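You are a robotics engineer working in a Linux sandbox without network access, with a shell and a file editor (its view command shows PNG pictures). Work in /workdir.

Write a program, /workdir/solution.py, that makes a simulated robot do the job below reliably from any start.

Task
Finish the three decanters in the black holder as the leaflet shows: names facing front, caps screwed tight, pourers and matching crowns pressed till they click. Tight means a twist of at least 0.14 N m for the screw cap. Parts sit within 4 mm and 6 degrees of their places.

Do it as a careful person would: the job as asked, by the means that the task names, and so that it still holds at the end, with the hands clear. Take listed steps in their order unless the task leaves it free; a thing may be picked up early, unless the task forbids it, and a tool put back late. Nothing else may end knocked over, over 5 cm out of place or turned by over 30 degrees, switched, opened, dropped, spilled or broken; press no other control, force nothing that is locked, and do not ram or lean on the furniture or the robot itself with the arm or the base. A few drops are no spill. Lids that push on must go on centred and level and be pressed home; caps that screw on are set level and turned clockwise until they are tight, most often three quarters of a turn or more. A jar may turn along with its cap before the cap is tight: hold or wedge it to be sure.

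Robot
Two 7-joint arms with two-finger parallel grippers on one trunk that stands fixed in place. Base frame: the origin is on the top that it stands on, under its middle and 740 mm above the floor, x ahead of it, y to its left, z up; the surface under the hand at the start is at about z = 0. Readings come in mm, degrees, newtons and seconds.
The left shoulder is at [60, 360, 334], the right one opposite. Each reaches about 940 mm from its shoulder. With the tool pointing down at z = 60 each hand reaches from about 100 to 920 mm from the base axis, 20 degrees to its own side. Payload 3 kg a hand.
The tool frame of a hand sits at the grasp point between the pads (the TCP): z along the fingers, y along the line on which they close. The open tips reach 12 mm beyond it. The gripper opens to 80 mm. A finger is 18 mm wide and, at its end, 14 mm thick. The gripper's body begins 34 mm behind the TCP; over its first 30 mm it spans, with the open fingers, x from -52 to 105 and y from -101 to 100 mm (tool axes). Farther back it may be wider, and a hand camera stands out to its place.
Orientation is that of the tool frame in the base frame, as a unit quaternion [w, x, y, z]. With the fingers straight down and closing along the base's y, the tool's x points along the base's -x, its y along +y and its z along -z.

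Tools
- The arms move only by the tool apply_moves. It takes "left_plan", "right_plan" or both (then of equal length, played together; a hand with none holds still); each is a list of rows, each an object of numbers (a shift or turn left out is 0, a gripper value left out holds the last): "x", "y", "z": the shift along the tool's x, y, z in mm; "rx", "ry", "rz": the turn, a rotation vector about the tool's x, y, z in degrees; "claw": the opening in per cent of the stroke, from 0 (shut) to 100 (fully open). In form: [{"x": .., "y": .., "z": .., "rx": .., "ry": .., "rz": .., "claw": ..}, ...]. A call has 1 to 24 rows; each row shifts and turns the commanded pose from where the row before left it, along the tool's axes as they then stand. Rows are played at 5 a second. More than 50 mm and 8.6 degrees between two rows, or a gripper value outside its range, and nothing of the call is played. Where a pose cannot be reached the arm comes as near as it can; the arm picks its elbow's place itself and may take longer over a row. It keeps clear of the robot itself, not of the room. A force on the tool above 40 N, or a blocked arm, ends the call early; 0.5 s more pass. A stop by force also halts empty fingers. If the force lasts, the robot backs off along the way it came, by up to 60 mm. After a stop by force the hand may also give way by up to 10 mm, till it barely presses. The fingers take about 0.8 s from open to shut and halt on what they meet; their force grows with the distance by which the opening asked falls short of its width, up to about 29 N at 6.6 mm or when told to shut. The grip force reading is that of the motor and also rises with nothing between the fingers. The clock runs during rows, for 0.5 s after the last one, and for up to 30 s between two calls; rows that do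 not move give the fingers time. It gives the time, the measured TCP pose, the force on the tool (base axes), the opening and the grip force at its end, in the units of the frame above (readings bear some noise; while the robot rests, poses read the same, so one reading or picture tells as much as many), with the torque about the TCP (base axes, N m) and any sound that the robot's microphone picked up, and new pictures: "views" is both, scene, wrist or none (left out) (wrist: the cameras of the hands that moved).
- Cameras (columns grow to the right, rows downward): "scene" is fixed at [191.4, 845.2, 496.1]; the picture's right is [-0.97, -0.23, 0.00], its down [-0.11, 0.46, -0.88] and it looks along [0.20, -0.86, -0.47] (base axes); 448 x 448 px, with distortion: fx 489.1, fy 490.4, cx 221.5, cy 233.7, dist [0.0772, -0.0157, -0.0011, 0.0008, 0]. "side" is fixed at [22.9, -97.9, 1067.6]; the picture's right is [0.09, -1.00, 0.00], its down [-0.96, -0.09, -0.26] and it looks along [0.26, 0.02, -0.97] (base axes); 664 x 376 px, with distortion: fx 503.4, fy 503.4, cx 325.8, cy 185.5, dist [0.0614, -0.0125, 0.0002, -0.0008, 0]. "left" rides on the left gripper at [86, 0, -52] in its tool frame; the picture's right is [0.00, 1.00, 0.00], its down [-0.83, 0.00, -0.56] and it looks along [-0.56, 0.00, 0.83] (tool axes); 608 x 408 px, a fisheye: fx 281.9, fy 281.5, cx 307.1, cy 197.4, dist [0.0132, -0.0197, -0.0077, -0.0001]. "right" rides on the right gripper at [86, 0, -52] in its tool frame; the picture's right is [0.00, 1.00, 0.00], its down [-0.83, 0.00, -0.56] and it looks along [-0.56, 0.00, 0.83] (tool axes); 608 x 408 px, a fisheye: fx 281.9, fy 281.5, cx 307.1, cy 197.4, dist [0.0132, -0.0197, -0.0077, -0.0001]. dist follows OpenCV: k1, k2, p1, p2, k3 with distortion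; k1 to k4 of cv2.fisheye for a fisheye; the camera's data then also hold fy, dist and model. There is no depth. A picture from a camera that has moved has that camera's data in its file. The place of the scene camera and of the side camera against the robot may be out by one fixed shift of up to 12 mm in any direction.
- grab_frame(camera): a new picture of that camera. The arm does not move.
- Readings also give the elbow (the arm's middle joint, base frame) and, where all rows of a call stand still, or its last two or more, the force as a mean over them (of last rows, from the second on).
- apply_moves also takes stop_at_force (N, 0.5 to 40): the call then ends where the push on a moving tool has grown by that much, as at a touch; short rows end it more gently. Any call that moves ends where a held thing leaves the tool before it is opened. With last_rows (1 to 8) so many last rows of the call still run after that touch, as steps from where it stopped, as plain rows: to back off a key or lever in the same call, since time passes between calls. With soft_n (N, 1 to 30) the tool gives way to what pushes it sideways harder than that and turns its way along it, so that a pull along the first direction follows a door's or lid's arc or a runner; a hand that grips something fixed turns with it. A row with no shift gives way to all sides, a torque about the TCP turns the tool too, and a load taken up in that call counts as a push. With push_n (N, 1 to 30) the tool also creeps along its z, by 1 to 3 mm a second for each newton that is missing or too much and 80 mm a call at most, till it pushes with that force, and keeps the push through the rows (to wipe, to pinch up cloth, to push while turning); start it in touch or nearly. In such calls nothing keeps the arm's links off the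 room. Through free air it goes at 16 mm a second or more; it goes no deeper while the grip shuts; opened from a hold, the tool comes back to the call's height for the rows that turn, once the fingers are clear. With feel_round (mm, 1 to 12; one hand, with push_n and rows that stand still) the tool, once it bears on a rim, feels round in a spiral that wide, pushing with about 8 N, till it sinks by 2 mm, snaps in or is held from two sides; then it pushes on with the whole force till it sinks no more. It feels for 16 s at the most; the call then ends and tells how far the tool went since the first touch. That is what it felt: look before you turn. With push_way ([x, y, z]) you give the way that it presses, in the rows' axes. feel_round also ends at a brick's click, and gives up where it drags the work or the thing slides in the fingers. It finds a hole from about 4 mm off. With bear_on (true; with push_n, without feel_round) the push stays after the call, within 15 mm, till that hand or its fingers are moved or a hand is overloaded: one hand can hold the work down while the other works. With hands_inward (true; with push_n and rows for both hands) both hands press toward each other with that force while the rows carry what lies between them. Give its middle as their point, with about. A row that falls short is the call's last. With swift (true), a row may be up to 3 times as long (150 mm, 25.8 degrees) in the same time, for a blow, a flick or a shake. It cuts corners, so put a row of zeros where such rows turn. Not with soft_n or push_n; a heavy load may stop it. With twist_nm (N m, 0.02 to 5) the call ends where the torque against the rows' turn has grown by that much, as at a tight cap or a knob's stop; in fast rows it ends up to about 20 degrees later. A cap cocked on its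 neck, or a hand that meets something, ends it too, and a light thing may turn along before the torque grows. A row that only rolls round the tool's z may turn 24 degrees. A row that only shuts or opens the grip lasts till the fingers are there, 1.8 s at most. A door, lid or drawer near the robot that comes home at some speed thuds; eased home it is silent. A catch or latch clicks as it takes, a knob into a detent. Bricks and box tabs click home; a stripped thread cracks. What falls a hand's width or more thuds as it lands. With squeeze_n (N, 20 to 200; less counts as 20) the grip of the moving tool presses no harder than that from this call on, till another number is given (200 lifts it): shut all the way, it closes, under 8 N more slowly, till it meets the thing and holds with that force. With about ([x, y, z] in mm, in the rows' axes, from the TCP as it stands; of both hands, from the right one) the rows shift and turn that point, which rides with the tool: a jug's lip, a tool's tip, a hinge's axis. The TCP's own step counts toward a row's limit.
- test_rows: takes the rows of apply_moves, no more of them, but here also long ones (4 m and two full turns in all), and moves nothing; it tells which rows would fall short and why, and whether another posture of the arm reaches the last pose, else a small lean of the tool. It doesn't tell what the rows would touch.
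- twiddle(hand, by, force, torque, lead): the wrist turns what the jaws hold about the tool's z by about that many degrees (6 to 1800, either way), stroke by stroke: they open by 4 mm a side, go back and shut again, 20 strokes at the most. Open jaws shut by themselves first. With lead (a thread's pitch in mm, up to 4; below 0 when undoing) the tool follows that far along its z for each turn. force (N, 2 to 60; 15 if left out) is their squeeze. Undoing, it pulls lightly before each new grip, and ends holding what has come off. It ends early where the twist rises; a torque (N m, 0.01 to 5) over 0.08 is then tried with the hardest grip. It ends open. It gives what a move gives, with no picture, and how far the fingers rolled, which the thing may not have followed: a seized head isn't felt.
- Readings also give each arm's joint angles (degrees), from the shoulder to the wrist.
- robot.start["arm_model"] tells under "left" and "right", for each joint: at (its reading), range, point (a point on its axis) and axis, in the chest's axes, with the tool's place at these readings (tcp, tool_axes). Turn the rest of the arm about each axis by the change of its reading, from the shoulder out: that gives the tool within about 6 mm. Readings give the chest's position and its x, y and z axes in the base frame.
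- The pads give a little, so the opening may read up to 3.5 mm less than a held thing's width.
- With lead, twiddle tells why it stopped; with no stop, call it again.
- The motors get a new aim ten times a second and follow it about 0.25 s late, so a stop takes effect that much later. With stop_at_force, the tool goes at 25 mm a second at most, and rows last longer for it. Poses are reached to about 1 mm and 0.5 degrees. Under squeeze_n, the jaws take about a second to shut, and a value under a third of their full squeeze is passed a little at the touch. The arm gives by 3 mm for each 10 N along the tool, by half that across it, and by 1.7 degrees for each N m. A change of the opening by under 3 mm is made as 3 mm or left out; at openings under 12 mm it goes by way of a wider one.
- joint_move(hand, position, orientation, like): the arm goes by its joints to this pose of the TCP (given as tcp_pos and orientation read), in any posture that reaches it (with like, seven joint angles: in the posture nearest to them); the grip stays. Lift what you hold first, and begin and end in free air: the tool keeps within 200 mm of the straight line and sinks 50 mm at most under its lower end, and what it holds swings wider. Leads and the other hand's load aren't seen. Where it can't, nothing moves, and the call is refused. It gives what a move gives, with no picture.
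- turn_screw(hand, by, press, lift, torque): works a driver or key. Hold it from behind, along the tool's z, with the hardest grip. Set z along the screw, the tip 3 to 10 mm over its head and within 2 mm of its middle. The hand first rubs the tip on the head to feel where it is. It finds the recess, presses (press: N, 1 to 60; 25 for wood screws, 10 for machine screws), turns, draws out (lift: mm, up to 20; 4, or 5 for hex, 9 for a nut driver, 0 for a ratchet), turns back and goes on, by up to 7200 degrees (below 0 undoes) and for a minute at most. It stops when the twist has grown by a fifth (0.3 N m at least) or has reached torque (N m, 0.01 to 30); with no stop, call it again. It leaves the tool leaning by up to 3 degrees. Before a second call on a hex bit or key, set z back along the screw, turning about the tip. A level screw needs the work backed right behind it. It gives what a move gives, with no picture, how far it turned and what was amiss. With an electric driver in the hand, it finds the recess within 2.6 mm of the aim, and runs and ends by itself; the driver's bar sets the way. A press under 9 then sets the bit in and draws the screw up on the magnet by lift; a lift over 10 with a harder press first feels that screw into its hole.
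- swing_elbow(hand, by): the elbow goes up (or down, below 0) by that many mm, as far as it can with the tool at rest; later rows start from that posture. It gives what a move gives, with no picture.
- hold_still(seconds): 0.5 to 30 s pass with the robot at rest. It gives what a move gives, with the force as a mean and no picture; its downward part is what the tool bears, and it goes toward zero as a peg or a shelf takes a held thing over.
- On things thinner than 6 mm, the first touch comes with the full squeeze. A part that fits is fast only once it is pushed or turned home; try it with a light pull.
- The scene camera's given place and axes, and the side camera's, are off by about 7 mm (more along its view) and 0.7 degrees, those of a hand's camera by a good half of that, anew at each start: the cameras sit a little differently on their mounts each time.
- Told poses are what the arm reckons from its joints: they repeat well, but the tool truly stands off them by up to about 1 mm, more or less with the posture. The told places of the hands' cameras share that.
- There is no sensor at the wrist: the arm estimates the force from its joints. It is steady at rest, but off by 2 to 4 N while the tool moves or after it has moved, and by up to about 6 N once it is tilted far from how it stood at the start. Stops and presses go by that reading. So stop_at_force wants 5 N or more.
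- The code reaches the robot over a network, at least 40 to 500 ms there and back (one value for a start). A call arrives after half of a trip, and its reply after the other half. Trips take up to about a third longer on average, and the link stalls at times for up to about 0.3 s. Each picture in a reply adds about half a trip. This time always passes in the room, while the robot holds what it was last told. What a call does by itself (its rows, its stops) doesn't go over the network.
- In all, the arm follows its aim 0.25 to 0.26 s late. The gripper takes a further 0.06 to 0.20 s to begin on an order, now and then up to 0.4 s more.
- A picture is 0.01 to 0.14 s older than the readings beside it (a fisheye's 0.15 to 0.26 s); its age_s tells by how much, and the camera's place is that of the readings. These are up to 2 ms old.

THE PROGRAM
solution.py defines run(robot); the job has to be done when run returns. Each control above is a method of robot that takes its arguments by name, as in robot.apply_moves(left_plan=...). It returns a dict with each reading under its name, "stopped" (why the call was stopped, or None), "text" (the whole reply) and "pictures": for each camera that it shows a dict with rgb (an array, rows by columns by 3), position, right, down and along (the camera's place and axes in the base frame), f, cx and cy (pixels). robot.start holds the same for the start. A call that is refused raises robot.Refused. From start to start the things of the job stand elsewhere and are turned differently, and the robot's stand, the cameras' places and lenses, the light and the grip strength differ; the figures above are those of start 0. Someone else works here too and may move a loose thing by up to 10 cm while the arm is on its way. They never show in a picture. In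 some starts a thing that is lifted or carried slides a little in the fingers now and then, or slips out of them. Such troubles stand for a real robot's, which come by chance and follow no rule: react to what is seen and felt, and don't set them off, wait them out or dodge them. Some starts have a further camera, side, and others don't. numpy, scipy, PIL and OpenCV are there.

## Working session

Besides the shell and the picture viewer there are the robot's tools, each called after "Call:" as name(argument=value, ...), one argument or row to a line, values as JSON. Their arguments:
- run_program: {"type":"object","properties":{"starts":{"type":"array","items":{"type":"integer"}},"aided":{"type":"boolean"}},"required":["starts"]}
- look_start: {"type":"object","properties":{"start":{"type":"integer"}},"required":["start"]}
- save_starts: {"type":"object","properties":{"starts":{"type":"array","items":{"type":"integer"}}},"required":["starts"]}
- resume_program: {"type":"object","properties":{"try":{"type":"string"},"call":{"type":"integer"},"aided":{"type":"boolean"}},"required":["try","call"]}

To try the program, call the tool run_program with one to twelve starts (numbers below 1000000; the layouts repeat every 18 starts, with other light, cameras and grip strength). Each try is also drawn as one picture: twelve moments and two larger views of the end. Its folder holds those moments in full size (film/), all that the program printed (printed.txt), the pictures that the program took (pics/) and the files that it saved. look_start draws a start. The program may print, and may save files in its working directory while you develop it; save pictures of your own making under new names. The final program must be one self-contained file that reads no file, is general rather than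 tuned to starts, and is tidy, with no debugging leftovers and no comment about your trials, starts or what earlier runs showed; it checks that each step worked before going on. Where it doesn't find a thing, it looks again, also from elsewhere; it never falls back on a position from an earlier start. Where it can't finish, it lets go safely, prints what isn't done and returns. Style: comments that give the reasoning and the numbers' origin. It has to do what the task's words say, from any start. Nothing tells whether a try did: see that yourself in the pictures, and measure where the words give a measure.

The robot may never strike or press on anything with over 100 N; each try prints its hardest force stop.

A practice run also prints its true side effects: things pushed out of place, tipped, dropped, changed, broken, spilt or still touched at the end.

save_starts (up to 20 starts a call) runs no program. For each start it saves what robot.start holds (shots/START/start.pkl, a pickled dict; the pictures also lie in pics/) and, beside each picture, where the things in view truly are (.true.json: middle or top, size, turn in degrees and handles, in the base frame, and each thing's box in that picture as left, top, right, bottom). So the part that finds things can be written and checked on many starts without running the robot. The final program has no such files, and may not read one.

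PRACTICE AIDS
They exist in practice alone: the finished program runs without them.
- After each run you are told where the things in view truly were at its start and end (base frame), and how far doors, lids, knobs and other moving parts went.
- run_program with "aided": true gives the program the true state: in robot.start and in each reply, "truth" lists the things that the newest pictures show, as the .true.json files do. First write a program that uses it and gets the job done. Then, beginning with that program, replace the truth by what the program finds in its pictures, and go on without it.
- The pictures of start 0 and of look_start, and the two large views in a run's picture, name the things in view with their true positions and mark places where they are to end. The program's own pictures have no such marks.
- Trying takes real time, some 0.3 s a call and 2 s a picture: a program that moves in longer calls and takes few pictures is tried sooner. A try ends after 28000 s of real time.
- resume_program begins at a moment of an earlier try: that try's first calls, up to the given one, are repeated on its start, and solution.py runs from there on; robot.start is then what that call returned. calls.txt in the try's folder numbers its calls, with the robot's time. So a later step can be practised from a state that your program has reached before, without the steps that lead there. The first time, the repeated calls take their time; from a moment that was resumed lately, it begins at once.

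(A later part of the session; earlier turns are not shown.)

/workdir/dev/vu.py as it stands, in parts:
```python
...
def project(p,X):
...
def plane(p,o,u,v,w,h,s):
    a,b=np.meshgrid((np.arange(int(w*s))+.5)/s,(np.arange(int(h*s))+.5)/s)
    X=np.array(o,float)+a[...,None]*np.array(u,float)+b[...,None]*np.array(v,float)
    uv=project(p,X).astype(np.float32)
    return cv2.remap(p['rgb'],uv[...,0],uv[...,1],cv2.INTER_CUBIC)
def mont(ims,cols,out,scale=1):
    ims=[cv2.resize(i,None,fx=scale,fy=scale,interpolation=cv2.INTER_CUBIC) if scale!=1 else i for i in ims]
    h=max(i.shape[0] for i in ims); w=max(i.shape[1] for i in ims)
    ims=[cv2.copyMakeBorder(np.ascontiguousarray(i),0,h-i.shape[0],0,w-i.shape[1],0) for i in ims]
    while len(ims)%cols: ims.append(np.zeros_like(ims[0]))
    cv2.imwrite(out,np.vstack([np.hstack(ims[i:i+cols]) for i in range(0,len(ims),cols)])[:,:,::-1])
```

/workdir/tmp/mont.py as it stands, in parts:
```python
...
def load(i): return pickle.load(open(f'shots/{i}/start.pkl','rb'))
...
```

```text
   . 11 l joint   at [329.9, 170.4, 419.7] j [35, -24, -8, 129, 11, 102, 29] F [1.6, -1.2, 0.1] w 80.0  
   . view 2 real 9 s
   . 14 l joint   at [330.5, -0.3, 399.7] j [54, -19, -1, 129, 0, 70, 54] F [1.9, 0.2, -0.1] w 80.0  
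   . view 3 real 12 s
   . 17 l joint   at [310.7, -0.1, 229.6] j [50, -10, 6, 146, 1, 43, 84] F [-0.3, -0.9, -0.4] w 80.0  
   . view 4 real 16 s
   . 21 l joint   at [310.6, -0.1, 229.6] j [56, -10, -1, 146, 0, 43, -5] F [0.5, 0.5, 0.1] w 80.0  
   . view 5 real 19 s
   . 25 l joint   at [310.4, 0.3, 229.7] j [53, -10, 2, 147, 1, 43, -95] F [0.2, -1.2, 0.4] w 80.0  
   . view 6 real 22 s
   . 30 l joint   at [309.8, 0.3, 229.4] j [56, -10, -1, 147, 0, 43, -184] F [-0.2, -0.4, -0.5] w 80.0  
   . view 7 real 26 s
   . 37 l joint   at [329.9, -0.0, 400.0] j [53, -20, 0, 129, 0, 70, 53] F [0.2, -1.8, -0.8] w 80.0  
   . 40 l joint   at [419.4, 380.5, 599.6] j [-2, -30, -1, 109, 0, 101, -3] F [-0.1, -1.1, -0.7] w 80.0  
   . 42 r joint   at [400.2, -329.4, 399.7] j [8, -22, -3, 129, 1, 98, 5] F [-1.5, -2.7, 1.5] w 80.0  
   . view 8 real 33 s
   . 44 r joint   at [329.7, -170.3, 419.7] j [36, -24, -8, 129, 11, 102, 29] F [0.7, -2.0, 1.9] w 80.0  
   . view 9 real 36 s
   . 48 r joint   at [330.5, -0.0, 399.9] j [54, -19, -1, 129, 0, 70, 54] F [0.6, -1.7, 0.7] w 80.0  
   . view 10 real 38 s
   . 50 r joint   at [310.2, -0.1, 230.0] j [50, -10, 5, 147, 1, 43, 84] F [-0.6, -4.4, 1.9] w 80.0  
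   . view 11 real 42 s
   . 55 r joint   at [309.8, -0.0, 229.6] j [56, -10, -1, 147, 0, 43, -4] F [-0.5, -1.8, 0.0] w 80.0  
   . view 12 real 45 s
   . 59 r joint   at [309.9, 0.2, 229.6] j [54, -10, 1, 147, 0, 43, -95] F [-1.0, -1.5, -1.1] w 80.0  
   . view 13 real 48 s
   . 63 r joint   at [309.9, 0.1, 229.8] j [57, -10, -2, 147, 0, 43, -185] F [0.1, -1.7, -0.5] w 80.0  
   . view 14 real 52 s
   . 71 r joint   at [329.9, -0.6, 400.3] j [54, -20, -1, 129, 0, 70, 53] F [-0.1, -2.3, -2.5] w 80.0  
   . 74 r joint   at [419.2, -380.4, 600.0] j [-2, -30, -1, 108, 0, 102, -3] F [0.3, -1.9, 0.3] w 80.0

start 3: the program ran to its end; ended at 74 s after 49 calls; force stops 0; side effects: none; picture: runs/014_start3/film.png
truly, at the start (base frame, mm): red decanter middle [275.0, 476.0, 68.0], turned 93.0 degrees; neck collar middle [403.0, 340.0, 6.0], turned -177.0 degrees; blue decanter middle [175.0, 235.0, 68.0], turned -15.0 degrees; neck collar middle [437.0, 51.0, 6.0], turned -180.0 degrees; green decanter middle [483.0, 259.0, 68.0], turned -116.0 degrees; neck collar middle [448.0, -38.0, 6.0], turned 169.0 degrees; pourer middle [245.0, -215.0, 15.0], turned -90.0 degrees; screw cap middle [320.0, -215.0, 18.0], turned 71.0 degrees; red crown middle [398.0, -266.0, 24.0], turned -93.0 degrees; pourer middle [245.0, -270.0, 15.0], turned -90.0 degrees; screw cap middle [341.0, -279.0, 18.0], turned -84.0 degrees; blue crown middle [498.0, -328.0, 24.0], turned 115.0 degrees; pourer middle [245.0, -325.0, 15.0], turned -90.0 degrees; screw cap middle [418.0, -333.0, 18.0], turned -127.0 degrees; green crown middle [430.0, -132.0, 24.0], turned -92.0 degrees; decanter leaflet middle [608.0, -14.0, 133.0], turned -89.0 degrees
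truly, at the end (base frame, mm): red decanter middle [275.0, 476.0, 68.0], turned 93.0 degrees; neck collar middle [403.0, 340.0, 6.0], turned -177.0 degrees; blue decanter middle [175.0, 235.0, 68.0], turned -15.0 degrees; neck collar middle [437.0, 51.0, 6.0], turned -180.0 degrees; green decanter middle [483.0, 259.0, 68.0], turned -116.0 degrees; neck collar middle [448.0, -38.0, 6.0], turned 169.0 degrees; pourer middle [245.0, -215.0, 15.0], turned -90.0 degrees; screw cap middle [320.0, -215.0, 18.0], turned 71.0 degrees; red crown middle [398.0, -266.0, 24.0], turned -93.0 degrees; pourer middle [245.0, -270.0, 15.0], turned -90.0 degrees; screw cap middle [341.0, -279.0, 18.0], turned -84.0 degrees; blue crown middle [498.0, -328.0, 24.0], turned 115.0 degrees; pourer middle [245.0, -325.0, 15.0], turned -90.0 degrees; screw cap middle [418.0, -333.0, 18.0], turned -127.0 degrees; green crown middle [430.0, -132.0, 24.0], turned -92.0 degrees
   . 1 l apply 2x{z:-36.7}  at [663.6, 183.4, 420.3] j [11, 12, 6, 90, -1, 78, 17] F [1.1, -0.7, -1.2] w 80.0  
   . 3 r apply 5x{z:-33.6}  at [523.5, -335.2, 419.9] j [0, -17, 2, 124, 1, 73, 2] F [0.0, 2.1, 1.8] w 80.0  
   . 4 r joint   at [420.0, -380.0, 600.0] j [-1, -30, -1, 109, -1, 101, -2] F [1.5, 0.5, 0.5] w 80.0  
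   . 6 l joint   at [399.6, 330.2, 399.8] j [8, -22, -3, 129, 1, 98, 5] F [0.9, -1.2, -0.5] w 80.0  
   . view 1 real 6 s
   . 10 l joint   at [330.1, 169.7, 420.5] j [35, -24, -7, 129, 11, 102, 29] F [0.8, 0.3, -1.1] w 80.0  
   . view 2 real 9 s
   . 13 l joint   at [329.8, -0.3, 399.6] j [51, -19, 2, 129, 1, 70, 52] F [0.0, 0.4, 0.6] w 80.0  
   . view 3 real 12 s
   . 16 l joint   at [310.0, -0.4, 230.2] j [52, -10, 4, 146, 1, 44, 84] F [1.9, -0.8, 1.3] w 80.0  
   . view 4 real 15 s
   . 20 l joint   at [309.9, -0.3, 230.0] j [53, -10, 3, 146, 1, 44, -5] F [0.9, 0.3, 0.8] w 80.0  
   . view 5 real 18 s
   . 25 l joint   at [310.1, 0.0, 229.7] j [55, -10, 0, 147, 0, 43, -95] F [1.3, 1.0, 0.6] w 80.0  
   . view 6 real 22 s
   . 29 l joint   at [309.9, -0.2, 229.7] j [58, -10, -2, 147, 0, 43, -184] F [1.1, -0.9, -0.6] w 80.0  
   . view 7 real 25 s
   . 37 l joint   at [329.6, 0.2, 400.2] j [50, -20, 3, 129, 1, 70, 52] F [0.5, 0.3, -0.5] w 80.0  
   . 40 l joint   at [420.0, 380.1, 599.8] j [-2, -30, -1, 109, 0, 101, -3] F [1.4, 0.1, -0.1] w 80.0  
   . 41 r joint   at [399.6, -329.5, 399.7] j [8, -22, -3, 129, 1, 98, 5] F [-0.5, 0.6, -0.9] w 80.0  
   . view 8 real 33 s
   . 44 r joint   at [329.4, -169.4, 420.7] j [35, -24, -7, 129, 11, 102, 29] F [2.1, -2.1, 0.5] w 80.0  
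   . view 9 real 35 s
   . 47 r joint   at [329.5, 0.7, 399.7] j [50, -19, 2, 129, 1, 70, 52] F [2.9, -1.9, 0.3] w 80.0  
   . view 10 real 38 s
   . 50 r joint   at [309.9, -0.0, 229.5] j [51, -10, 4, 146, 1, 43, 85] F [1.1, -0.6, 0.4] w 80.0  
   . view 11 real 42 s
   . 55 r joint   at [310.1, 0.1, 230.0] j [53, -10, 2, 146, 1, 44, -6] F [1.9, 0.7, 0.3] w 80.0  
   . view 12 real 45 s
   . 59 r joint   at [310.0, 0.2, 229.6] j [55, -10, 0, 146, 0, 43, -95] F [0.4, 1.3, -0.6] w 80.0  
   . view 13 real 49 s
   . 64 r joint   at [310.1, -0.2, 229.9] j [57, -10, -2, 147, 0, 43, -185] F [0.6, 1.5, 0.4] w 80.0  
   . view 14 real 53 s
   . 71 r joint   at [329.9, 0.4, 400.1] j [49, -20, 4, 129, 1, 70, 52] F [0.8, -0.4, 0.0] w 80.0  
   . 74 r joint   at [420.1, -380.4, 600.0] j [-2, -30, 0, 108, 0, 102, -3] F [1.4, 1.0, 0.5] w 80.0

start 5: the program ran to its end; ended at 71 s after 49 calls; force stops 0; side effects: none; picture: runs/014_start5/film.png
truly, at the start (base frame, mm): red decanter middle [433.0, 359.0, 68.0], turned -107.0 degrees; neck collar middle [193.0, -19.0, 6.0], turned 87.0 degrees; blue decanter middle [185.0, 179.0, 68.0], turned -17.0 degrees; neck collar middle [200.0, -248.0, 6.0], turned -22.0 degrees; green decanter middle [381.0, 234.0, 68.0], turned 55.0 degrees; neck collar middle [209.0, -154.0, 6.0], turned -42.0 degrees; pourer middle [245.0, -315.0, 15.0], turned -90.0 degrees; screw cap middle [342.0, -311.0, 18.0], turned 167.0 degrees; red crown middle [505.0, -245.0, 24.0], turned -57.0 degrees; pourer middle [245.0, -370.0, 15.0], turned -90.0 degrees; screw cap middle [403.0, -393.0, 18.0], turned -115.0 degrees; blue crown middle [505.0, -340.0, 24.0], turned -57.0 degrees; pourer middle [245.0, -425.0, 15.0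], turned -90.0 degrees; screw cap middle [467.0, -453.0, 18.0], turned 63.0 degrees; green crown middle [369.0, -245.0, 24.0], turned -66.0 degrees; decanter leaflet middle [555.0, 94.0, 133.0], turned -87.0 degrees
truly, at the end (base frame, mm): red decanter middle [433.0, 359.0, 68.0], turned -107.0 degrees; neck collar middle [193.0, -19.0, 6.0], turned 87.0 degrees; blue decanter middle [185.0, 179.0, 68.0], turned -17.0 degrees; neck collar middle [200.0, -248.0, 6.0], turned -22.0 degrees; green decanter middle [381.0, 234.0, 68.0], turned 55.0 degrees; neck collar middle [209.0, -154.0, 6.0], turned -42.0 degrees; pourer middle [245.0, -315.0, 15.0], turned -90.0 degrees; screw cap middle [342.0, -311.0, 18.0], turned 167.0 degrees; red crown middle [505.0, -245.0, 24.0], turned -57.0 degrees; pourer middle [245.0, -370.0, 15.0], turned -90.0 degrees; screw cap middle [403.0, -393.0, 18.0], turned -115.0 degrees; blue crown middle [505.0, -340.0, 24.0], turned -57.0 degrees; pourer middle [245.0, -425.0, 15.0], turned -90.0 degrees; screw cap middle [467.0, -453.0, 18.0], turned 63.0 degrees; green crown middle [369.0, -245.0, 24.0], turned -66.0 degrees
   . 1 l apply 2x{z:-36.9}  at [545.1, -48.0, 419.9] j [37, 13, 4, 88, -1, 78, 41] F [1.5, -0.3, -2.3] w 80.0  
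   . 2 r apply 3x{z:-38.8}  at [322.3, -461.0, 420.4] j [6, -56, -19, 149, -15, 86, -4] F [1.4, 2.0, -0.5] w 80.0  
   . 4 r joint   at [419.8, -379.9, 600.5] j [-3, -30, 0, 108, 0, 102, -3] F [1.1, 1.1, -0.3] w 80.0  
   . 6 l joint   at [400.0, 330.6, 400.1] j [8, -22, -3, 129, 1, 98, 5] F [-0.8, 0.6, -0.7] w 80.0  
   . view 1 real 6 s
   . 10 l joint   at [329.5, 169.4, 420.5] j [35, -24, -7, 129, 11, 102, 29] F [0.2, -0.6, -2.1] w 80.0  
   . view 2 real 9 s
   . 12 l joint   at [329.9, 0.0, 399.9] j [55, -19, -1, 129, 0, 70, 54] F [-0.3, 1.2, -2.0] w 80.0  
   . view 3 real 12 s
   . 15 l joint   at [310.2, -0.0, 230.0] j [50, -10, 5, 147, 2, 43, 84] F [1.1, 2.2, -0.6] w 80.0  
   . view 4 real 15 s
   . 20 l joint   at [309.9, -0.1, 229.7] j [56, -10, -1, 147, 0, 43, -5] F [0.3, 0.6, -2.2] w 80.0  
   . view 5 real 18 s
   . 24 l joint   at [310.0, -0.3, 229.6] j [55, -10, 0, 146, 0, 44, -95] F [-0.4, 0.9, -2.0] w 80.0  
   . view 6 real 22 s
   . 28 l joint   at [309.8, -0.4, 229.8] j [57, -10, -2, 147, 0, 43, -184] F [0.4, 2.5, -1.3] w 80.0  
   . view 7 real 25 s
   . 36 l joint   at [329.9, 0.2, 399.5] j [53, -19, 0, 129, 0, 70, 53] F [-0.4, 0.3, -1.5] w 80.0  
   . 38 l joint   at [419.7, 380.3, 600.3] j [-3, -30, 0, 108, 0, 102, -3] F [0.2, -0.3, -0.4] w 80.0  
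   . 40 r joint   at [399.8, -329.7, 399.7] j [7, -22, -3, 129, 1, 98, 5] F [1.3, 1.9, 0.4] w 80.0  
   . view 8 real 32 s
   . 43 r joint   at [329.7, -170.0, 420.5] j [35, -24, -7, 129, 11, 102, 29] F [1.3, 3.2, 2.6] w 80.0  
   . view 9 real 36 s
   . 46 r joint   at [329.4, -0.2, 399.6] j [54, -19, -1, 129, 0, 70, 54] F [0.3, 1.3, -0.2] w 80.0  
   . view 10 real 39 s
   . 48 r joint   at [310.2, -0.1, 230.2] j [50, -10, 5, 146, 2, 44, 84] F [0.5, 1.5, 0.2] w 80.0  
   . view 11 real 41 s
   . 53 r joint   at [309.9, 0.1, 230.1] j [56, -10, -1, 147, 0, 43, -5] F [1.1, 0.3, 0.2] w 80.0  
   . view 12 real 45 s
   . 57 r joint   at [310.0, 0.2, 229.9] j [54, -10, 1, 146, 0, 44, -95] F [0.8, 1.6, -0.4] w 80.0  
   . view 13 real 48 s
   . 61 r joint   at [310.2, -0.2, 229.4] j [55, -10, 0, 147, 0, 43, -185] F [-0.1, 0.3, 0.4] w 80.0  
   . view 14 real 51 s
   . 69 r joint   at [330.1, 0.2, 399.3] j [52, -19, 1, 129, 0, 70, 53] F [0.3, 0.4, -0.3] w 80.0  
   . 71 r joint   at [419.5, -380.5, 599.7] j [-2, -30, -1, 108, 0, 102, -3] F [-0.1, 2.0, -0.2] w 80.0

start 6: the program ran to its end; ended at 70 s after 49 calls; force stops 0; side effects: none; picture: runs/014_start6/film.png
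truly, at the start (base frame, mm): red decanter middle [371.0, 422.0, 68.0], turned -81.0 degrees; neck collar middle [160.0, -51.0, 6.0], turned -78.0 degrees; blue decanter middle [191.0, 234.0, 68.0], turned -1.0 degrees; neck collar middle [210.0, -169.0, 6.0], turned -163.0 degrees; green decanter middle [313.0, 253.0, 68.0], turned -108.0 degrees; neck collar middle [397.0, -5.0, 6.0], turned -135.0 degrees; pourer middle [245.0, -265.0, 15.0], turned -90.0 degrees; screw cap middle [368.0, -227.0, 18.0], turned -105.0 degrees; red crown middle [494.0, -278.0, 24.0], turned 41.0 degrees; pourer middle [245.0, -320.0, 15.0], turned -90.0 degrees; screw cap middle [333.0, -343.0, 18.0], turned -88.0 degrees; blue crown middle [483.0, -393.0, 24.0], turned -101.0 degrees; pourer middle [245.0, -375.0, 15.0], turned -90.0 degrees; screw cap middle [363.0, -290.0, 18.0], turned -112.0 degrees; green crown middle [448.0, -196.0, 24.0], turned 43.0 degrees; decanter leaflet middle [617.0, 80.0, 133.0], turned -86.0 degrees
truly, at the end (base frame, mm): red decanter middle [371.0, 422.0, 68.0], turned -81.0 degrees; neck collar middle [160.0, -51.0, 6.0], turned -78.0 degrees; blue decanter middle [191.0, 234.0, 68.0], turned -1.0 degrees; neck collar middle [210.0, -169.0, 6.0], turned -163.0 degrees; green decanter middle [313.0, 253.0, 68.0], turned -108.0 degrees; neck collar middle [397.0, -5.0, 6.0], turned -135.0 degrees; pourer middle [245.0, -265.0, 15.0], turned -90.0 degrees; screw cap middle [368.0, -227.0, 18.0], turned -105.0 degrees; red crown middle [494.0, -278.0, 24.0], turned 41.0 degrees; pourer middle [245.0, -320.0, 15.0], turned -90.0 degrees; screw cap middle [333.0, -343.0, 18.0], turned -88.0 degrees; blue crown middle [483.0, -393.0, 24.0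], turned -101.0 degrees; pourer middle [245.0, -375.0, 15.0], turned -90.0 degrees; screw cap middle [363.0, -290.0, 18.0], turned -112.0 degrees; green crown middle [448.0, -196.0, 24.0], turned 43.0 degrees
 w 80.1  {'head pan, tilt': '[1.6, 64.3]'}
   . view 2 real 8 s
   . 12 l joint   at [330.2, -0.2, 399.8] j [50, -19, 3, 129, 1, 71, 52] F [1.6, 0.0, 0.2] w 80.1  {'head pan, tilt': '[1.6, 64.3]'}
   . view 3 real 11 s
   . 15 l joint   at [310.4, -0.5, 230.5] j [51, -10, 4, 146, 1, 43, 84] F [0.4, -0.9, 0.2] w 80.1  {'head pan, tilt': '[1.6, 64.3]'}
   . view 4 real 14 s
   . 19 l joint   at [310.0, -0.2, 229.7] j [54, -10, 2, 147, 0, 43, -5] F [0.5, -0.6, 0.1] w 80.1  {'head pan, tilt': '[1.6, 64.3]'}
   . view 5 real 17 s
   . 23 l joint   at [310.0, -0.2, 229.6] j [56, -10, -1, 146, 0, 43, -95] F [2.8, 1.2, -0.5] w 80.1  {'head pan, tilt': '[1.6, 64.3]'}
   . view 6 real 21 s
   . 27 l joint   at [310.0, -0.4, 230.2] j [54, -10, 2, 147, 0, 43, -185] F [1.2, -0.5, -0.6] w 80.1  {'head pan, tilt': '[1.6, 64.3]'}
   . view 7 real 25 s
   . 35 l joint   at [330.4, 0.4, 400.2] j [50, -20, 3, 129, 1, 70, 52] F [2.0, -0.7, -0.3] w 80.1  {'head pan, tilt': '[1.6, 64.3]'}
   . 37 l joint   at [419.7, 380.3, 600.4] j [-3, -30, 0, 108, 0, 102, -3] F [2.2, -0.1, -1.7] w 80.1  {'head pan, tilt': '[1.6, 64.3]'}
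   . 39 r joint   at [399.8, -329.8, 400.0] j [7, -22, -3, 129, 1, 98, 5] F [1.5, -1.9, -0.2] w 80.1  {'head pan, tilt': '[1.6, 64.3]'}
   . view 8 real 31 s
   . 42 r joint   at [329.7, -170.1, 420.5] j [35, -24, -8, 129, 11, 102, 29] F [1.9, -2.7, -0.1] w 80.1  {'head pan, tilt': '[1.6, 64.3]'}
   . view 9 real 34 s
   . 44 r joint   at [330.4, 0.2, 399.9] j [50, -19, 3, 129, 1, 70, 52] F [0.0, -1.1, 0.8] w 80.1  {'head pan, tilt': '[1.6, 64.3]'}
   . view 10 real 36 s
   . 47 r joint   at [310.1, -0.2, 230.2] j [50, -10, 5, 146, 1, 44, 84] F [-0.1, -1.9, 1.5] w 80.1  {'head pan, tilt': '[1.6, 64.3]'}
   . view 11 real 39 s
   . 52 r joint   at [310.3, -0.3, 230.0] j [56, -10, -1, 147, 0, 43, -5] F [0.8, -0.3, 1.3] w 80.1  {'head pan, tilt': '[1.6, 64.3]'}
   . view 12 real 43 s
   . 56 r joint   at [310.0, -0.0, 229.7] j [54, -10, 1, 147, 0, 43, -95] F [0.5, 0.8, 0.9] w 80.1  {'head pan, tilt': '[1.6, 64.3]'}
   . view 13 real 46 s
   . 60 r joint   at [309.8, -0.4, 229.5] j [57, -10, -2, 147, 0, 43, -185] F [0.4, -1.0, 0.2] w 80.1  {'head pan, tilt': '[1.6, 64.3]'}
   . view 14 real 49 s
   . 68 r joint   at [330.2, -0.7, 399.6] j [51, -20, 2, 129, 1, 70, 52] F [1.8, -0.7, 0.5] w 80.1  {'head pan, tilt': '[1.6, 64.3]'}
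   . 70 r joint   at [419.7, -380.1, 599.9] j [-2, -30, 0, 109, 0, 102, -3] F [0.1, -0.7, -0.1] w 80.1  {'head pan, tilt': '[1.6, 64.3]'}

start 7: the program ran to its end; ended at 73 s after 49 calls; force stops 0; side effects: none; picture: runs/014_start7/film.png
truly, at the start (base frame, mm): red decanter middle [302.0, 339.0, 68.0], turned -68.0 degrees; neck collar middle [137.0, 32.0, 6.0], turned -179.0 degrees; blue decanter middle [165.0, 219.0, 68.0], turned -161.0 degrees; neck collar middle [406.0, -261.0, 6.0], turned -41.0 degrees; green decanter middle [392.0, 224.0, 68.0], turned -120.0 degrees; neck collar middle [428.0, 36.0, 6.0], turned -38.0 degrees; pourer middle [245.0, -315.0, 15.0], turned -90.0 degrees; screw cap middle [376.0, -336.0, 18.0], turned -93.0 degrees; red crown middle [495.0, -254.0, 24.0], turned -54.0 degrees; pourer middle [245.0, -370.0, 15.0], turned -90.0 degrees; screw cap middle [318.0, -308.0, 18.0], turned 21.0 degrees; blue crown middle [446.0, -435.0, 24.0], turned -109.0 degrees; pourer middle [245.0, -425.0, 15.0], turned -90.0 degrees; screw cap middle [434.0, -372.0, 18.0], turned -5.0 degrees; green crown middle [400.0, -160.0, 24.0], turned -91.0 degrees; decanter leaflet middle [594.0, 26.0, 133.0], turned -87.0 degrees
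truly, at the end (base frame, mm): red decanter middle [302.0, 339.0, 68.0], turned -68.0 degrees; neck collar middle [137.0, 32.0, 6.0], turned -179.0 degrees; blue decanter middle [165.0, 219.0, 68.0], turned -161.0 degrees; neck collar middle [406.0, -261.0, 6.0], turned -41.0 degrees; green decanter middle [392.0, 224.0, 68.0], turned -120.0 degrees; neck collar middle [428.0, 36.0, 6.0], turned -38.0 degrees; pourer middle [245.0, -315.0, 15.0], turned -90.0 degrees; screw cap middle [376.0, -336.0, 18.0], turned -93.0 degrees; red crown middle [495.0, -254.0, 24.0], turned -54.0 degrees; pourer middle [245.0, -370.0, 15.0], turned -90.0 degrees; screw cap middle [318.0, -308.0, 18.0], turned 21.0 degrees; blue crown middle [446.0, -435.0, 24.0], turned -109.0 degrees; pourer middle [245.0, -425.0, 15.0], turned -90.0 degrees; screw cap middle [434.0, -372.0, 18.0], turned -5.0 degrees; green crown middle [400.0, -160.0, 24.0], turned -91.0 degrees
   . 1 l apply 4x{z:-32.3}  at [548.5, -108.3, 420.3] j [42, 22, 2, 75, -1, 83, 44] F [0.9, -0.5, 1.1] w 80.0  
   . 3 r apply 3x{z:-31.0}  at [444.7, -502.8, 419.8] j [-20, -27, 0, 133, 0, 74, -20] F [0.3, 0.0, 2.3] w 80.0  
   . 4 r joint   at [420.0, -379.7, 599.9] j [-2, -30, 0, 109, 0, 101, -3] F [-1.4, 0.4, 1.6] w 80.0  
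   . 7 l joint   at [400.1, 330.0, 399.8] j [8, -22, -3, 129, 1, 98, 5] F [0.2, 0.6, 0.3] w 80.0  
   . view 1 real 6 s
   . 10 l joint   at [329.9, 169.9, 420.5] j [36, -24, -8, 129, 11, 102, 29] F [0.7, 0.7, 0.1] w 80.0  
   . view 2 real 9 s
   . 13 l joint   at [330.2, 0.3, 399.9] j [50, -19, 3, 129, 1, 70, 52] F [-0.3, 0.3, -0.3] w 80.0  
   . view 3 real 11 s
   . 16 l joint   at [309.7, 0.3, 229.4] j [51, -10, 4, 147, 1, 43, 84] F [-0.8, 0.4, 0.4] w 80.0  
   . view 4 real 14 s
   . 20 l joint   at [309.8, 0.4, 229.3] j [53, -10, 2, 146, 1, 44, -5] F [-0.5, -0.7, 1.0] w 80.0  
   . view 5 real 17 s
   . 24 l joint   at [309.6, 0.3, 230.5] j [55, -10, 0, 147, 0, 43, -95] F [-0.3, -0.7, -0.5] w 80.0  
   . view 6 real 20 s
   . 29 l joint   at [309.6, 0.1, 230.3] j [58, -10, -2, 147, 0, 43, -184] F [-0.1, 0.4, 0.9] w 80.0  
   . view 7 real 23 s
   . 37 l joint   at [330.4, 0.3, 399.9] j [49, -19, 3, 129, 1, 70, 52] F [0.4, 0.3, 0.4] w 80.0  
   . 39 l joint   at [419.6, 380.2, 599.8] j [-2, -30, 0, 108, 0, 102, -3] F [0.3, -0.3, 0.4] w 80.0  
   . 40 r joint   at [399.6, -330.0, 399.6] j [8, -22, -3, 129, 1, 98, 5] F [0.1, -0.4, 2.4] w 80.0  
   . view 8 real 30 s
   . 44 r joint   at [329.4, -169.7, 420.4] j [35, -24, -7, 129, 11, 101, 29] F [-0.6, 1.8, 2.6] w 80.0  
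   . view 9 real 33 s
   . 47 r joint   at [329.8, 0.3, 399.8] j [50, -19, 3, 129, 1, 70, 53] F [1.3, -0.8, 1.8] w 80.0  
   . view 10 real 36 s
   . 50 r joint   at [310.2, 0.3, 229.8] j [51, -10, 4, 146, 1, 44, 85] F [0.9, -0.9, 2.8] w 80.0  
   . view 11 real 39 s
   . 54 r joint   at [310.1, 0.4, 229.9] j [53, -10, 2, 147, 1, 43, -5] F [0.3, 0.0, 2.9] w 80.0  
   . view 12 real 42 s
   . 58 r joint   at [310.1, 0.5, 229.6] j [55, -10, 0, 146, 0, 44, -95] F [0.5, -2.8, 1.6] w 80.0  
   . view 13 real 46 s
   . 63 r joint   at [309.5, -0.4, 229.7] j [54, -10, 1, 147, 0, 43, -185] F [-0.5, -0.9, 1.0] w 80.0  
   . view 14 real 49 s
   . 71 r joint   at [330.3, -0.1, 400.1] j [51, -19, 2, 129, 1, 70, 52] F [0.2, 0.2, 1.6] w 80.0  
   . 73 r joint   at [419.3, -380.5, 600.2] j [-3, -30, 0, 109, 0, 102, -3] F [-0.1, -1.0, 1.7] w 80.0

start 8: the program ran to its end; ended at 73 s after 49 calls; force stops 0; side effects: none; picture: runs/014_start8/film.png
truly, at the start (base frame, mm): red decanter middle [367.0, 371.0, 68.0], turned -81.0 degrees; neck collar middle [178.0, -94.0, 6.0], turned 156.0 degrees; blue decanter middle [166.0, 237.0, 68.0], turned -19.0 degrees; neck collar middle [513.0, -316.0, 6.0], turned -177.0 degrees; green decanter middle [401.0, 191.0, 68.0], turned -138.0 degrees; neck collar middle [168.0, 94.0, 6.0], turned -123.0 degrees; pourer middle [245.0, -315.0, 15.0], turned -90.0 degrees; screw cap middle [356.0, -282.0, 18.0], turned -117.0 degrees; red crown middle [420.0, -341.0, 24.0], turned 75.0 degrees; pourer middle [245.0, -370.0, 15.0], turned -90.0 degrees; screw cap middle [308.0, -377.0, 18.0], turned -98.0 degrees; blue crown middle [489.0, -429.0, 24.0], turned -121.0 degrees; pourer middle [245.0, -425.0,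 15.0], turned -90.0 degrees; screw cap middle [352.0, -443.0, 18.0], turned 168.0 degrees; green crown middle [396.0, -168.0, 24.0], turned -125.0 degrees; decanter leaflet middle [628.0, -26.0, 133.0], turned -89.0 degrees
truly, at the end (base frame, mm): red decanter middle [367.0, 371.0, 68.0], turned -81.0 degrees; neck collar middle [178.0, -94.0, 6.0], turned 156.0 degrees; blue decanter middle [166.0, 237.0, 68.0], turned -19.0 degrees; neck collar middle [513.0, -316.0, 6.0], turned -177.0 degrees; green decanter middle [401.0, 191.0, 68.0], turned -138.0 degrees; neck collar middle [168.0, 94.0, 6.0], turned -123.0 degrees; pourer middle [245.0, -315.0, 15.0], turned -90.0 degrees; screw cap middle [356.0, -282.0, 18.0], turned -117.0 degrees; red crown middle [420.0, -341.0, 24.0], turned 75.0 degrees; pourer middle [245.0, -370.0, 15.0], turned -90.0 degrees; screw cap middle [308.0, -377.0, 18.0], turned -98.0 degrees; blue crown middle [489.0, -429.0, 24.0], turned -121.0 degrees; pourer middle [245.0, -425.0, 15.0], turned -90.0 degrees; screw cap middle [352.0, -443.0, 18.0], turned 168.0 degrees; green crown middle [396.0, -168.0, 24.0], turned -125.0 degrees
an, tilt': '[-0.7, 64.5]'}
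   . view 2 real 9 s
   . 14 l joint   at [329.8, 0.6, 399.9] j [54, -20, -1, 129, 0, 70, 53] F [-0.6, -0.7, 0.2] w 80.0  {'head pan, tilt': '[-0.7, 64.5]'}
   . view 3 real 12 s
   . 17 l joint   at [310.2, 0.3, 229.8] j [50, -10, 6, 147, 1, 43, 84] F [0.0, -0.1, 1.2] w 80.0  {'head pan, tilt': '[-0.7, 64.5]'}
   . view 4 real 15 s
   . 21 l joint   at [310.1, 0.2, 229.8] j [56, -10, -1, 146, 0, 44, -5] F [-0.2, -0.5, 1.4] w 80.0  {'head pan, tilt': '[-0.7, 64.5]'}
   . view 5 real 19 s
   . 25 l joint   at [310.0, -0.1, 229.7] j [54, -10, 1, 146, 1, 44, -95] F [-0.6, -0.7, 1.1] w 80.0  {'head pan, tilt': '[-0.7, 64.5]'}
   . view 6 real 22 s
   . 30 l joint   at [309.9, 0.4, 229.4] j [56, -10, -1, 147, 0, 43, -184] F [-1.0, 0.5, 0.9] w 80.0  {'head pan, tilt': '[-0.7, 64.5]'}
   . view 7 real 25 s
   . 37 l joint   at [329.8, 0.2, 399.5] j [52, -19, 1, 129, 0, 70, 53] F [0.2, 0.1, -0.3] w 80.0  {'head pan, tilt': '[-0.7, 64.5]'}
   . 40 l joint   at [420.2, 380.4, 599.9] j [-3, -30, 0, 108, 0, 102, -3] F [-0.7, -1.8, -0.8] w 80.0  {'head pan, tilt': '[-0.7, 64.5]'}
   . 41 r joint   at [399.4, -329.9, 399.7] j [7, -22, -3, 129, 1, 98, 5] F [0.7, 1.4, 0.2] w 80.0  {'head pan, tilt': '[-0.7, 64.5]'}
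   . view 8 real 32 s
   . 44 r joint   at [330.2, -169.3, 420.5] j [35, -24, -7, 129, 11, 102, 29] F [-0.4, -0.1, 1.2] w 80.0  {'head pan, tilt': '[-0.7, 64.5]'}
   . view 9 real 35 s
   . 47 r joint   at [330.4, -0.4, 399.8] j [54, -19, -1, 129, 0, 70, 54] F [-0.3, 1.2, -0.9] w 80.0  {'head pan, tilt': '[-0.7, 64.5]'}
   . view 10 real 38 s
   . 50 r joint   at [310.1, 0.1, 230.3] j [50, -10, 6, 146, 2, 43, 84] F [0.4, 1.2, -0.3] w 80.0  {'head pan, tilt': '[-0.7, 64.5]'}
   . view 11 real 40 s
   . 54 r joint   at [309.8, 0.4, 230.2] j [56, -10, -1, 146, 0, 44, -5] F [0.8, 1.2, -1.3] w 80.0  {'head pan, tilt': '[-0.7, 64.5]'}
   . view 12 real 44 s
   . 59 r joint   at [310.0, 0.3, 230.0] j [54, -10, 1, 146, 0, 44, -95] F [1.1, 0.9, -1.3] w 80.0  {'head pan, tilt': '[-0.7, 64.5]'}
   . view 13 real 47 s
   . 63 r joint   at [310.1, 0.2, 229.8] j [56, -10, -1, 146, 0, 44, -185] F [-0.9, 0.4, -0.7] w 80.0  {'head pan, tilt': '[-0.7, 64.5]'}
   . view 14 real 50 s
   . 71 r joint   at [330.0, 0.1, 399.6] j [53, -20, 0, 130, 0, 70, 53] F [0.0, -0.6, -0.5] w 80.0  {'head pan, tilt': '[-0.7, 64.5]'}
   . 73 r joint   at [419.9, -380.4, 600.5] j [-2, -30, -1, 108, 0, 102, -3] F [0.4, -0.4, -0.7] w 80.0  {'head pan, tilt': '[-0.7, 64.5]'}

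start 9: the program ran to its end; ended at 71 s after 49 calls; force stops 0; side effects: none; picture: runs/014_start9/film.png
truly, at the start (base frame, mm): red decanter middle [472.0, 418.0, 68.0], turned -88.0 degrees; neck collar middle [54.0, 151.0, 6.0], turned 153.0 degrees; blue decanter middle [226.0, 334.0, 68.0], turned 176.0 degrees; neck collar middle [199.0, -54.0, 6.0], turned 36.0 degrees; green decanter middle [307.0, 311.0, 68.0], turned -127.0 degrees; neck collar middle [437.0, 76.0, 6.0], turned 104.0 degrees; pourer middle [245.0, -215.0, 15.0], turned -90.0 degrees; screw cap middle [427.0, -156.0, 18.0], turned -56.0 degrees; red crown middle [480.0, -245.0, 24.0], turned -85.0 degrees; pourer middle [245.0, -270.0, 15.0], turned -90.0 degrees; screw cap middle [417.0, -299.0, 18.0], turned -120.0 degrees; blue crown middle [471.0, -382.0, 24.0], turned -54.0 degrees; pourer middle [245.0, -325.0, 15.0], turned -90.0 degrees; screw cap middle [350.0, -261.0, 18.0], turned -54.0 degrees; green crown middle [427.0, -38.0, 24.0], turned -81.0 degrees; decanter leaflet middle [628.0, 167.0, 133.0], turned -89.0 degrees
truly, at the end (base frame, mm): red decanter middle [472.0, 418.0, 68.0], turned -88.0 degrees; neck collar middle [54.0, 151.0, 6.0], turned 153.0 degrees; blue decanter middle [226.0, 334.0, 68.0], turned 176.0 degrees; neck collar middle [199.0, -54.0, 6.0], turned 36.0 degrees; green decanter middle [307.0, 311.0, 68.0], turned -127.0 degrees; neck collar middle [437.0, 76.0, 6.0], turned 104.0 degrees; pourer middle [245.0, -215.0, 15.0], turned -90.0 degrees; screw cap middle [427.0, -156.0, 18.0], turned -56.0 degrees; red crown middle [480.0, -245.0, 24.0], turned -85.0 degrees; pourer middle [245.0, -270.0,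 15.0], turned -90.0 degrees; screw cap middle [417.0, -299.0, 18.0], turned -120.0 degrees; blue crown middle [471.0, -382.0, 24.0], turned -54.0 degrees; pourer middle [245.0, -325.0, 15.0], turned -90.0 degrees; screw cap middle [350.0, -261.0, 18.0], turned -54.0 degrees; green crown middle [427.0, -38.0, 24.0], turned -81.0 degrees
] w 79.9  {'head pan, tilt': '[2.7, 63.2]'}
   . view 2 real 8 s
   . 13 l joint   at [329.6, -0.2, 399.3] j [54, -19, -1, 129, -1, 70, 54] F [0.3, 1.7, 0.3] w 79.9  {'head pan, tilt': '[2.7, 63.2]'}
   . view 3 real 11 s
   . 16 l joint   at [309.7, 0.2, 230.1] j [50, -10, 5, 147, 1, 43, 84] F [0.3, 0.0, 0.0] w 79.9  {'head pan, tilt': '[2.7, 63.2]'}
   . view 4 real 14 s
   . 20 l joint   at [309.8, -0.0, 229.8] j [56, -10, -1, 147, 0, 43, -5] F [1.0, 0.8, -0.2] w 79.9  {'head pan, tilt': '[2.7, 63.2]'}
   . view 5 real 17 s
   . 24 l joint   at [309.8, 0.3, 229.7] j [55, -10, 0, 147, 0, 43, -95] F [-0.7, 1.5, -0.5] w 79.9  {'head pan, tilt': '[2.7, 63.2]'}
   . view 6 real 21 s
   . 28 l joint   at [309.9, -0.0, 229.4] j [57, -10, -2, 147, 0, 43, -185] F [0.6, 0.1, 0.0] w 79.9  {'head pan, tilt': '[2.7, 63.2]'}
   . view 7 real 24 s
   . 36 l joint   at [329.9, 0.6, 400.0] j [53, -20, 0, 129, 0, 70, 53] F [1.2, -0.3, -0.6] w 79.9  {'head pan, tilt': '[2.7, 63.2]'}
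   . 38 l joint   at [419.7, 380.2, 600.4] j [-2, -30, -1, 108, 0, 102, -3] F [0.7, 0.9, -0.7] w 79.9  {'head pan, tilt': '[2.7, 63.2]'}
   . 40 r joint   at [400.0, -330.0, 399.9] j [8, -22, -3, 129, 1, 98, 5] F [-0.8, 0.6, 1.3] w 79.9  {'head pan, tilt': '[2.7, 63.2]'}
   . view 8 real 31 s
   . 43 r joint   at [329.3, -169.8, 420.2] j [35, -24, -8, 129, 11, 102, 29] F [-1.7, 0.3, 1.4] w 79.9  {'head pan, tilt': '[2.7, 63.2]'}
   . view 9 real 34 s
   . 46 r joint   at [330.0, -0.0, 399.6] j [54, -19, -1, 129, 0, 70, 53] F [0.0, 0.6, -0.9] w 79.9  {'head pan, tilt': '[2.7, 63.2]'}
   . view 10 real 37 s
   . 48 r joint   at [309.8, 0.3, 229.9] j [50, -10, 5, 146, 1, 43, 85] F [-0.5, -0.1, -0.3] w 79.9  {'head pan, tilt': '[2.7, 63.2]'}
   . view 11 real 40 s
   . 52 r joint   at [309.7, 0.3, 229.9] j [56, -10, -1, 146, 0, 44, -5] F [0.8, 0.4, 0.2] w 79.9  {'head pan, tilt': '[2.7, 63.2]'}
   . view 12 real 43 s
   . 57 r joint   at [309.6, 0.4, 229.6] j [54, -10, 1, 146, 1, 43, -95] F [-0.3, -0.1, -0.8] w 79.9  {'head pan, tilt': '[2.7, 63.2]'}
   . view 13 real 46 s
   . 61 r joint   at [309.7, 0.2, 229.7] j [57, -10, -2, 146, 0, 44, -184] F [-1.0, 0.1, -0.2] w 79.9  {'head pan, tilt': '[2.7, 63.2]'}
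   . view 14 real 49 s
   . 68 r joint   at [329.9, 0.0, 399.6] j [53, -19, 0, 129, 0, 70, 53] F [-0.1, -0.1, -0.9] w 79.9  {'head pan, tilt': '[2.7, 63.2]'}
   . 71 r joint   at [420.2, -380.3, 599.8] j [-3, -30, 0, 108, 0, 102, -3] F [0.2, 0.7, -1.7] w 79.9  {'head pan, tilt': '[2.7, 63.2]'}
```

```bash
cd /workdir; ls runs
```

```text
002_start4
003_start4
004_start4
005_start4
006_start4
007_start4
008_start4
009_start4
010_start4
011_start4
012_start4
013_start4
014_start0
014_start1
014_start2
014_start3
014_start5
014_start6
014_start7
014_start8
014_start9
```

```bash
cd /workdir; cat > tmp/mv.py <<'EOF'
import sys,pickle; sys.path.insert(0,'dev')
from vu import mont
# usage: mv.py scale cols run:idx,idx ...
sc=float(sys.argv[1]); cols=int(sys.argv[2]); ims=[]
for a in sys.argv[3:]:
    r,ix=a.split(':')
    for i in ix.split(','): ims.append(pickle.load(open(f'runs/{r}/v{int(i):03d}.pkl','rb'))['pic']['rgb'][::-1,::-1])
mont(ims,cols,'tmp/a.png',sc)
EOF
python3 tmp/mv.py 0.7 3 014_start1:1,2,3,8,9,6 014_start9:2,7,9
```

```text
(no output)
```

View /workdir/tmp/a.png

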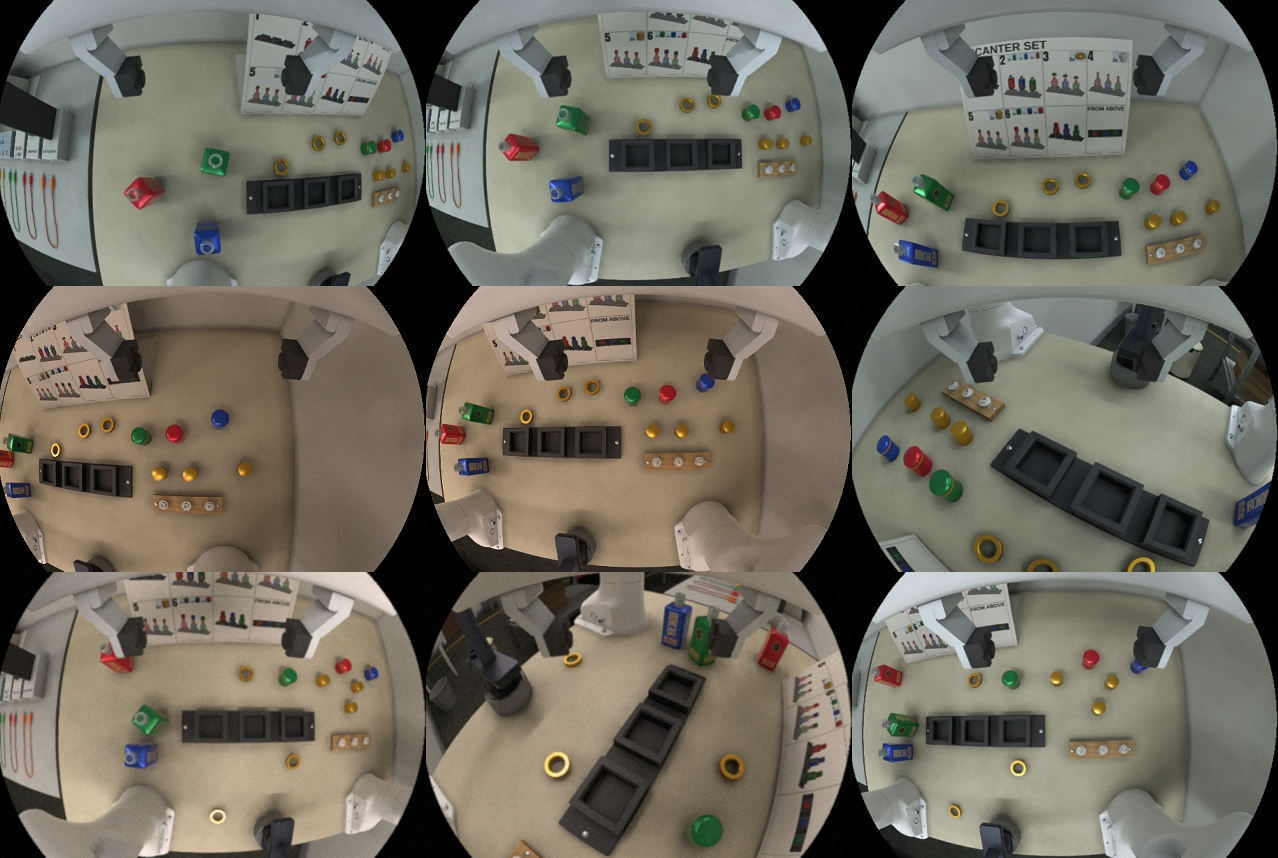

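```bash
cd /workdir; cat > tmp/h.py <<'EOF'
import sys,glob; sys.path.insert(0,'dev')
from vu import *
ims=[]
for s in (0,1,2,3,5,6,7,8,9):
    T=json.load(open(glob.glob(f'shots/{s}/pics/*side*.true.json')[0])) if glob.glob(f'shots/{s}/pics/*side*.true.json') else None
    v=pickle.load(open(f'runs/014_start{s}/v003.pkl','rb')); t=[t for t in v['truth'] if 'leaflet' in t['name']][0]
    if s==0: print(t)
    a=np.radians(t['yaw']+90); f=np.array([np.cos(a),np.sin(a),0]); l=np.array([-f[1],f[0],0]); up=f*np.sin(np.radians(36))+np.array([0,0,np.cos(np.radians(36))])
    c=np.array(t['centre']); ims.append(plane(v['pic'],c+l*230+up*185,-l,-up,460,370,.8))
    ch=[]
    for i in range(1,15):
        p=pickle.load(open(f'runs/014_start{s}/v{i:03d}.pkl','rb'))['pic']
        X=np.array([[x,y,0] for x in range(150,460,10) for y in range(-250,250,10)],float); uv=project(p,X); ok=(np.hypot(uv[:,0]-304,uv[:,1]-204)<200)
        px=p['rgb'][uv[ok,1].astype(int),uv[ok,0].astype(int)].astype(float); px=px[px.sum(1)>np.median(px.sum(1))*.7]
        m=np.median(px/px.sum(1,keepdims=True),0); ch.append(f'{m[0]*1000:.0f}/{m[2]*1000:.0f}:{np.median(px.mean(1)):.0f}')
    print(s,' '.join(ch[::2]))
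mont(ims,3,'tmp/a.png')
EOF
python3 tmp/h.py
```

```text
{'name': 'decanter leaflet', 'centre': [550.0, 49.0, 133.0], 'size': [420.0, 193.0, 265.0], 'yaw': -89.0, 'tilt': 0, 'foot_top_z': [0.0, 265.0]}
0 349/303:131 350/302:130 349/302:138 348/305:133 350/300:146 351/297:110 349/301:120
1 343/307:127 343/307:120 344/306:116 342/309:135 395/268:130 397/265:112 395/267:121
2 360/290:150 362/289:141 361/289:138 360/291:127 387/269:136 390/266:118 387/269:124
3 349/306:137 350/305:136 351/304:119 350/306:109 356/302:132 358/299:115 356/302:128
5 368/289:142 368/288:149 369/287:141 368/288:126 368/289:146 371/285:129 368/288:135
6 368/282:147 368/282:148 370/279:130 369/281:133 368/283:163 371/279:141 368/283:146
7 363/284:134 363/283:130 364/282:129 363/284:115 369/281:127 371/278:112 369/281:117
8 352/301:127 353/300:126 353/299:113 352/301:116 347/305:136 349/303:118 348/305:122Traceback (most recent call last):
  File "/workdir/tmp/h.py", line 6, in <module>
    v=pickle.load(open(f'runs/014_start{s}/v003.pkl','rb')); t=[t for t in v['truth'] if 'leaflet' in t['name']][0]
                                                               ~~~~~~~~~~~~~~~~~~~~~~~~~~~~~~~~~~~~~~~~~~~~~~~~~^^^
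IndexError: list index out of range
```

View /workdir/tmp/a.png

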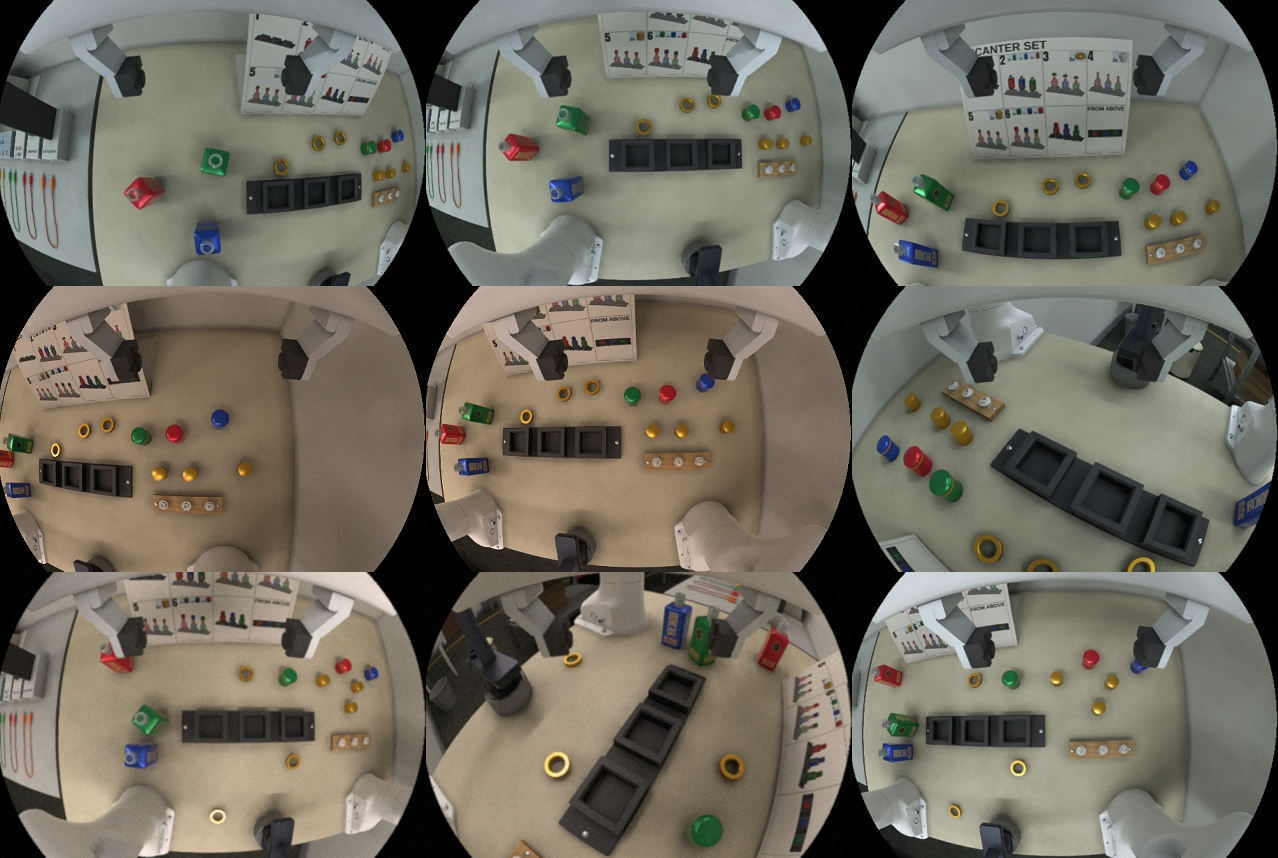

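```bash
cd /workdir; cat > dev/truth.py <<'EOF'
import json,glob,numpy as np
def truth(s):
    out=[]
    for f in sorted(glob.glob(f'/workdir/shots/{s%18}/pics/*.true.json')):
        d=json.load(open(f)); d=d if isinstance(d,list) else d.get('things',d)
        for t in d:
            if not any(o['name']==t['name'] and np.linalg.norm(np.subtract(o['centre'],t['centre']))<5 for o in out): out.append(t)
    return out
EOF
cat > tmp/h.py <<'EOF'
import sys,glob; sys.path.insert(0,'dev')
from vu import *; from truth import truth
ims=[]
for s in (0,1,2,3,5,6,7,8,9):
    v=pickle.load(open(f'runs/014_start{s}/v003.pkl','rb')); t=[t for t in truth(s) if 'leaflet' in t['name']][0]
    a=np.radians(t['yaw']+90); f=np.array([np.cos(a),np.sin(a),0]); l=np.array([-f[1],f[0],0]); up=f*np.sin(np.radians(36))+np.array([0,0,np.cos(np.radians(36))])
    c=np.array(t['centre']); ims.append(plane(v['pic'],c+l*230+up*185,-l,-up,460,370,.8))
mont(ims,3,'tmp/a.png')
EOF
python3 tmp/h.py
```

```text
(no output)
```

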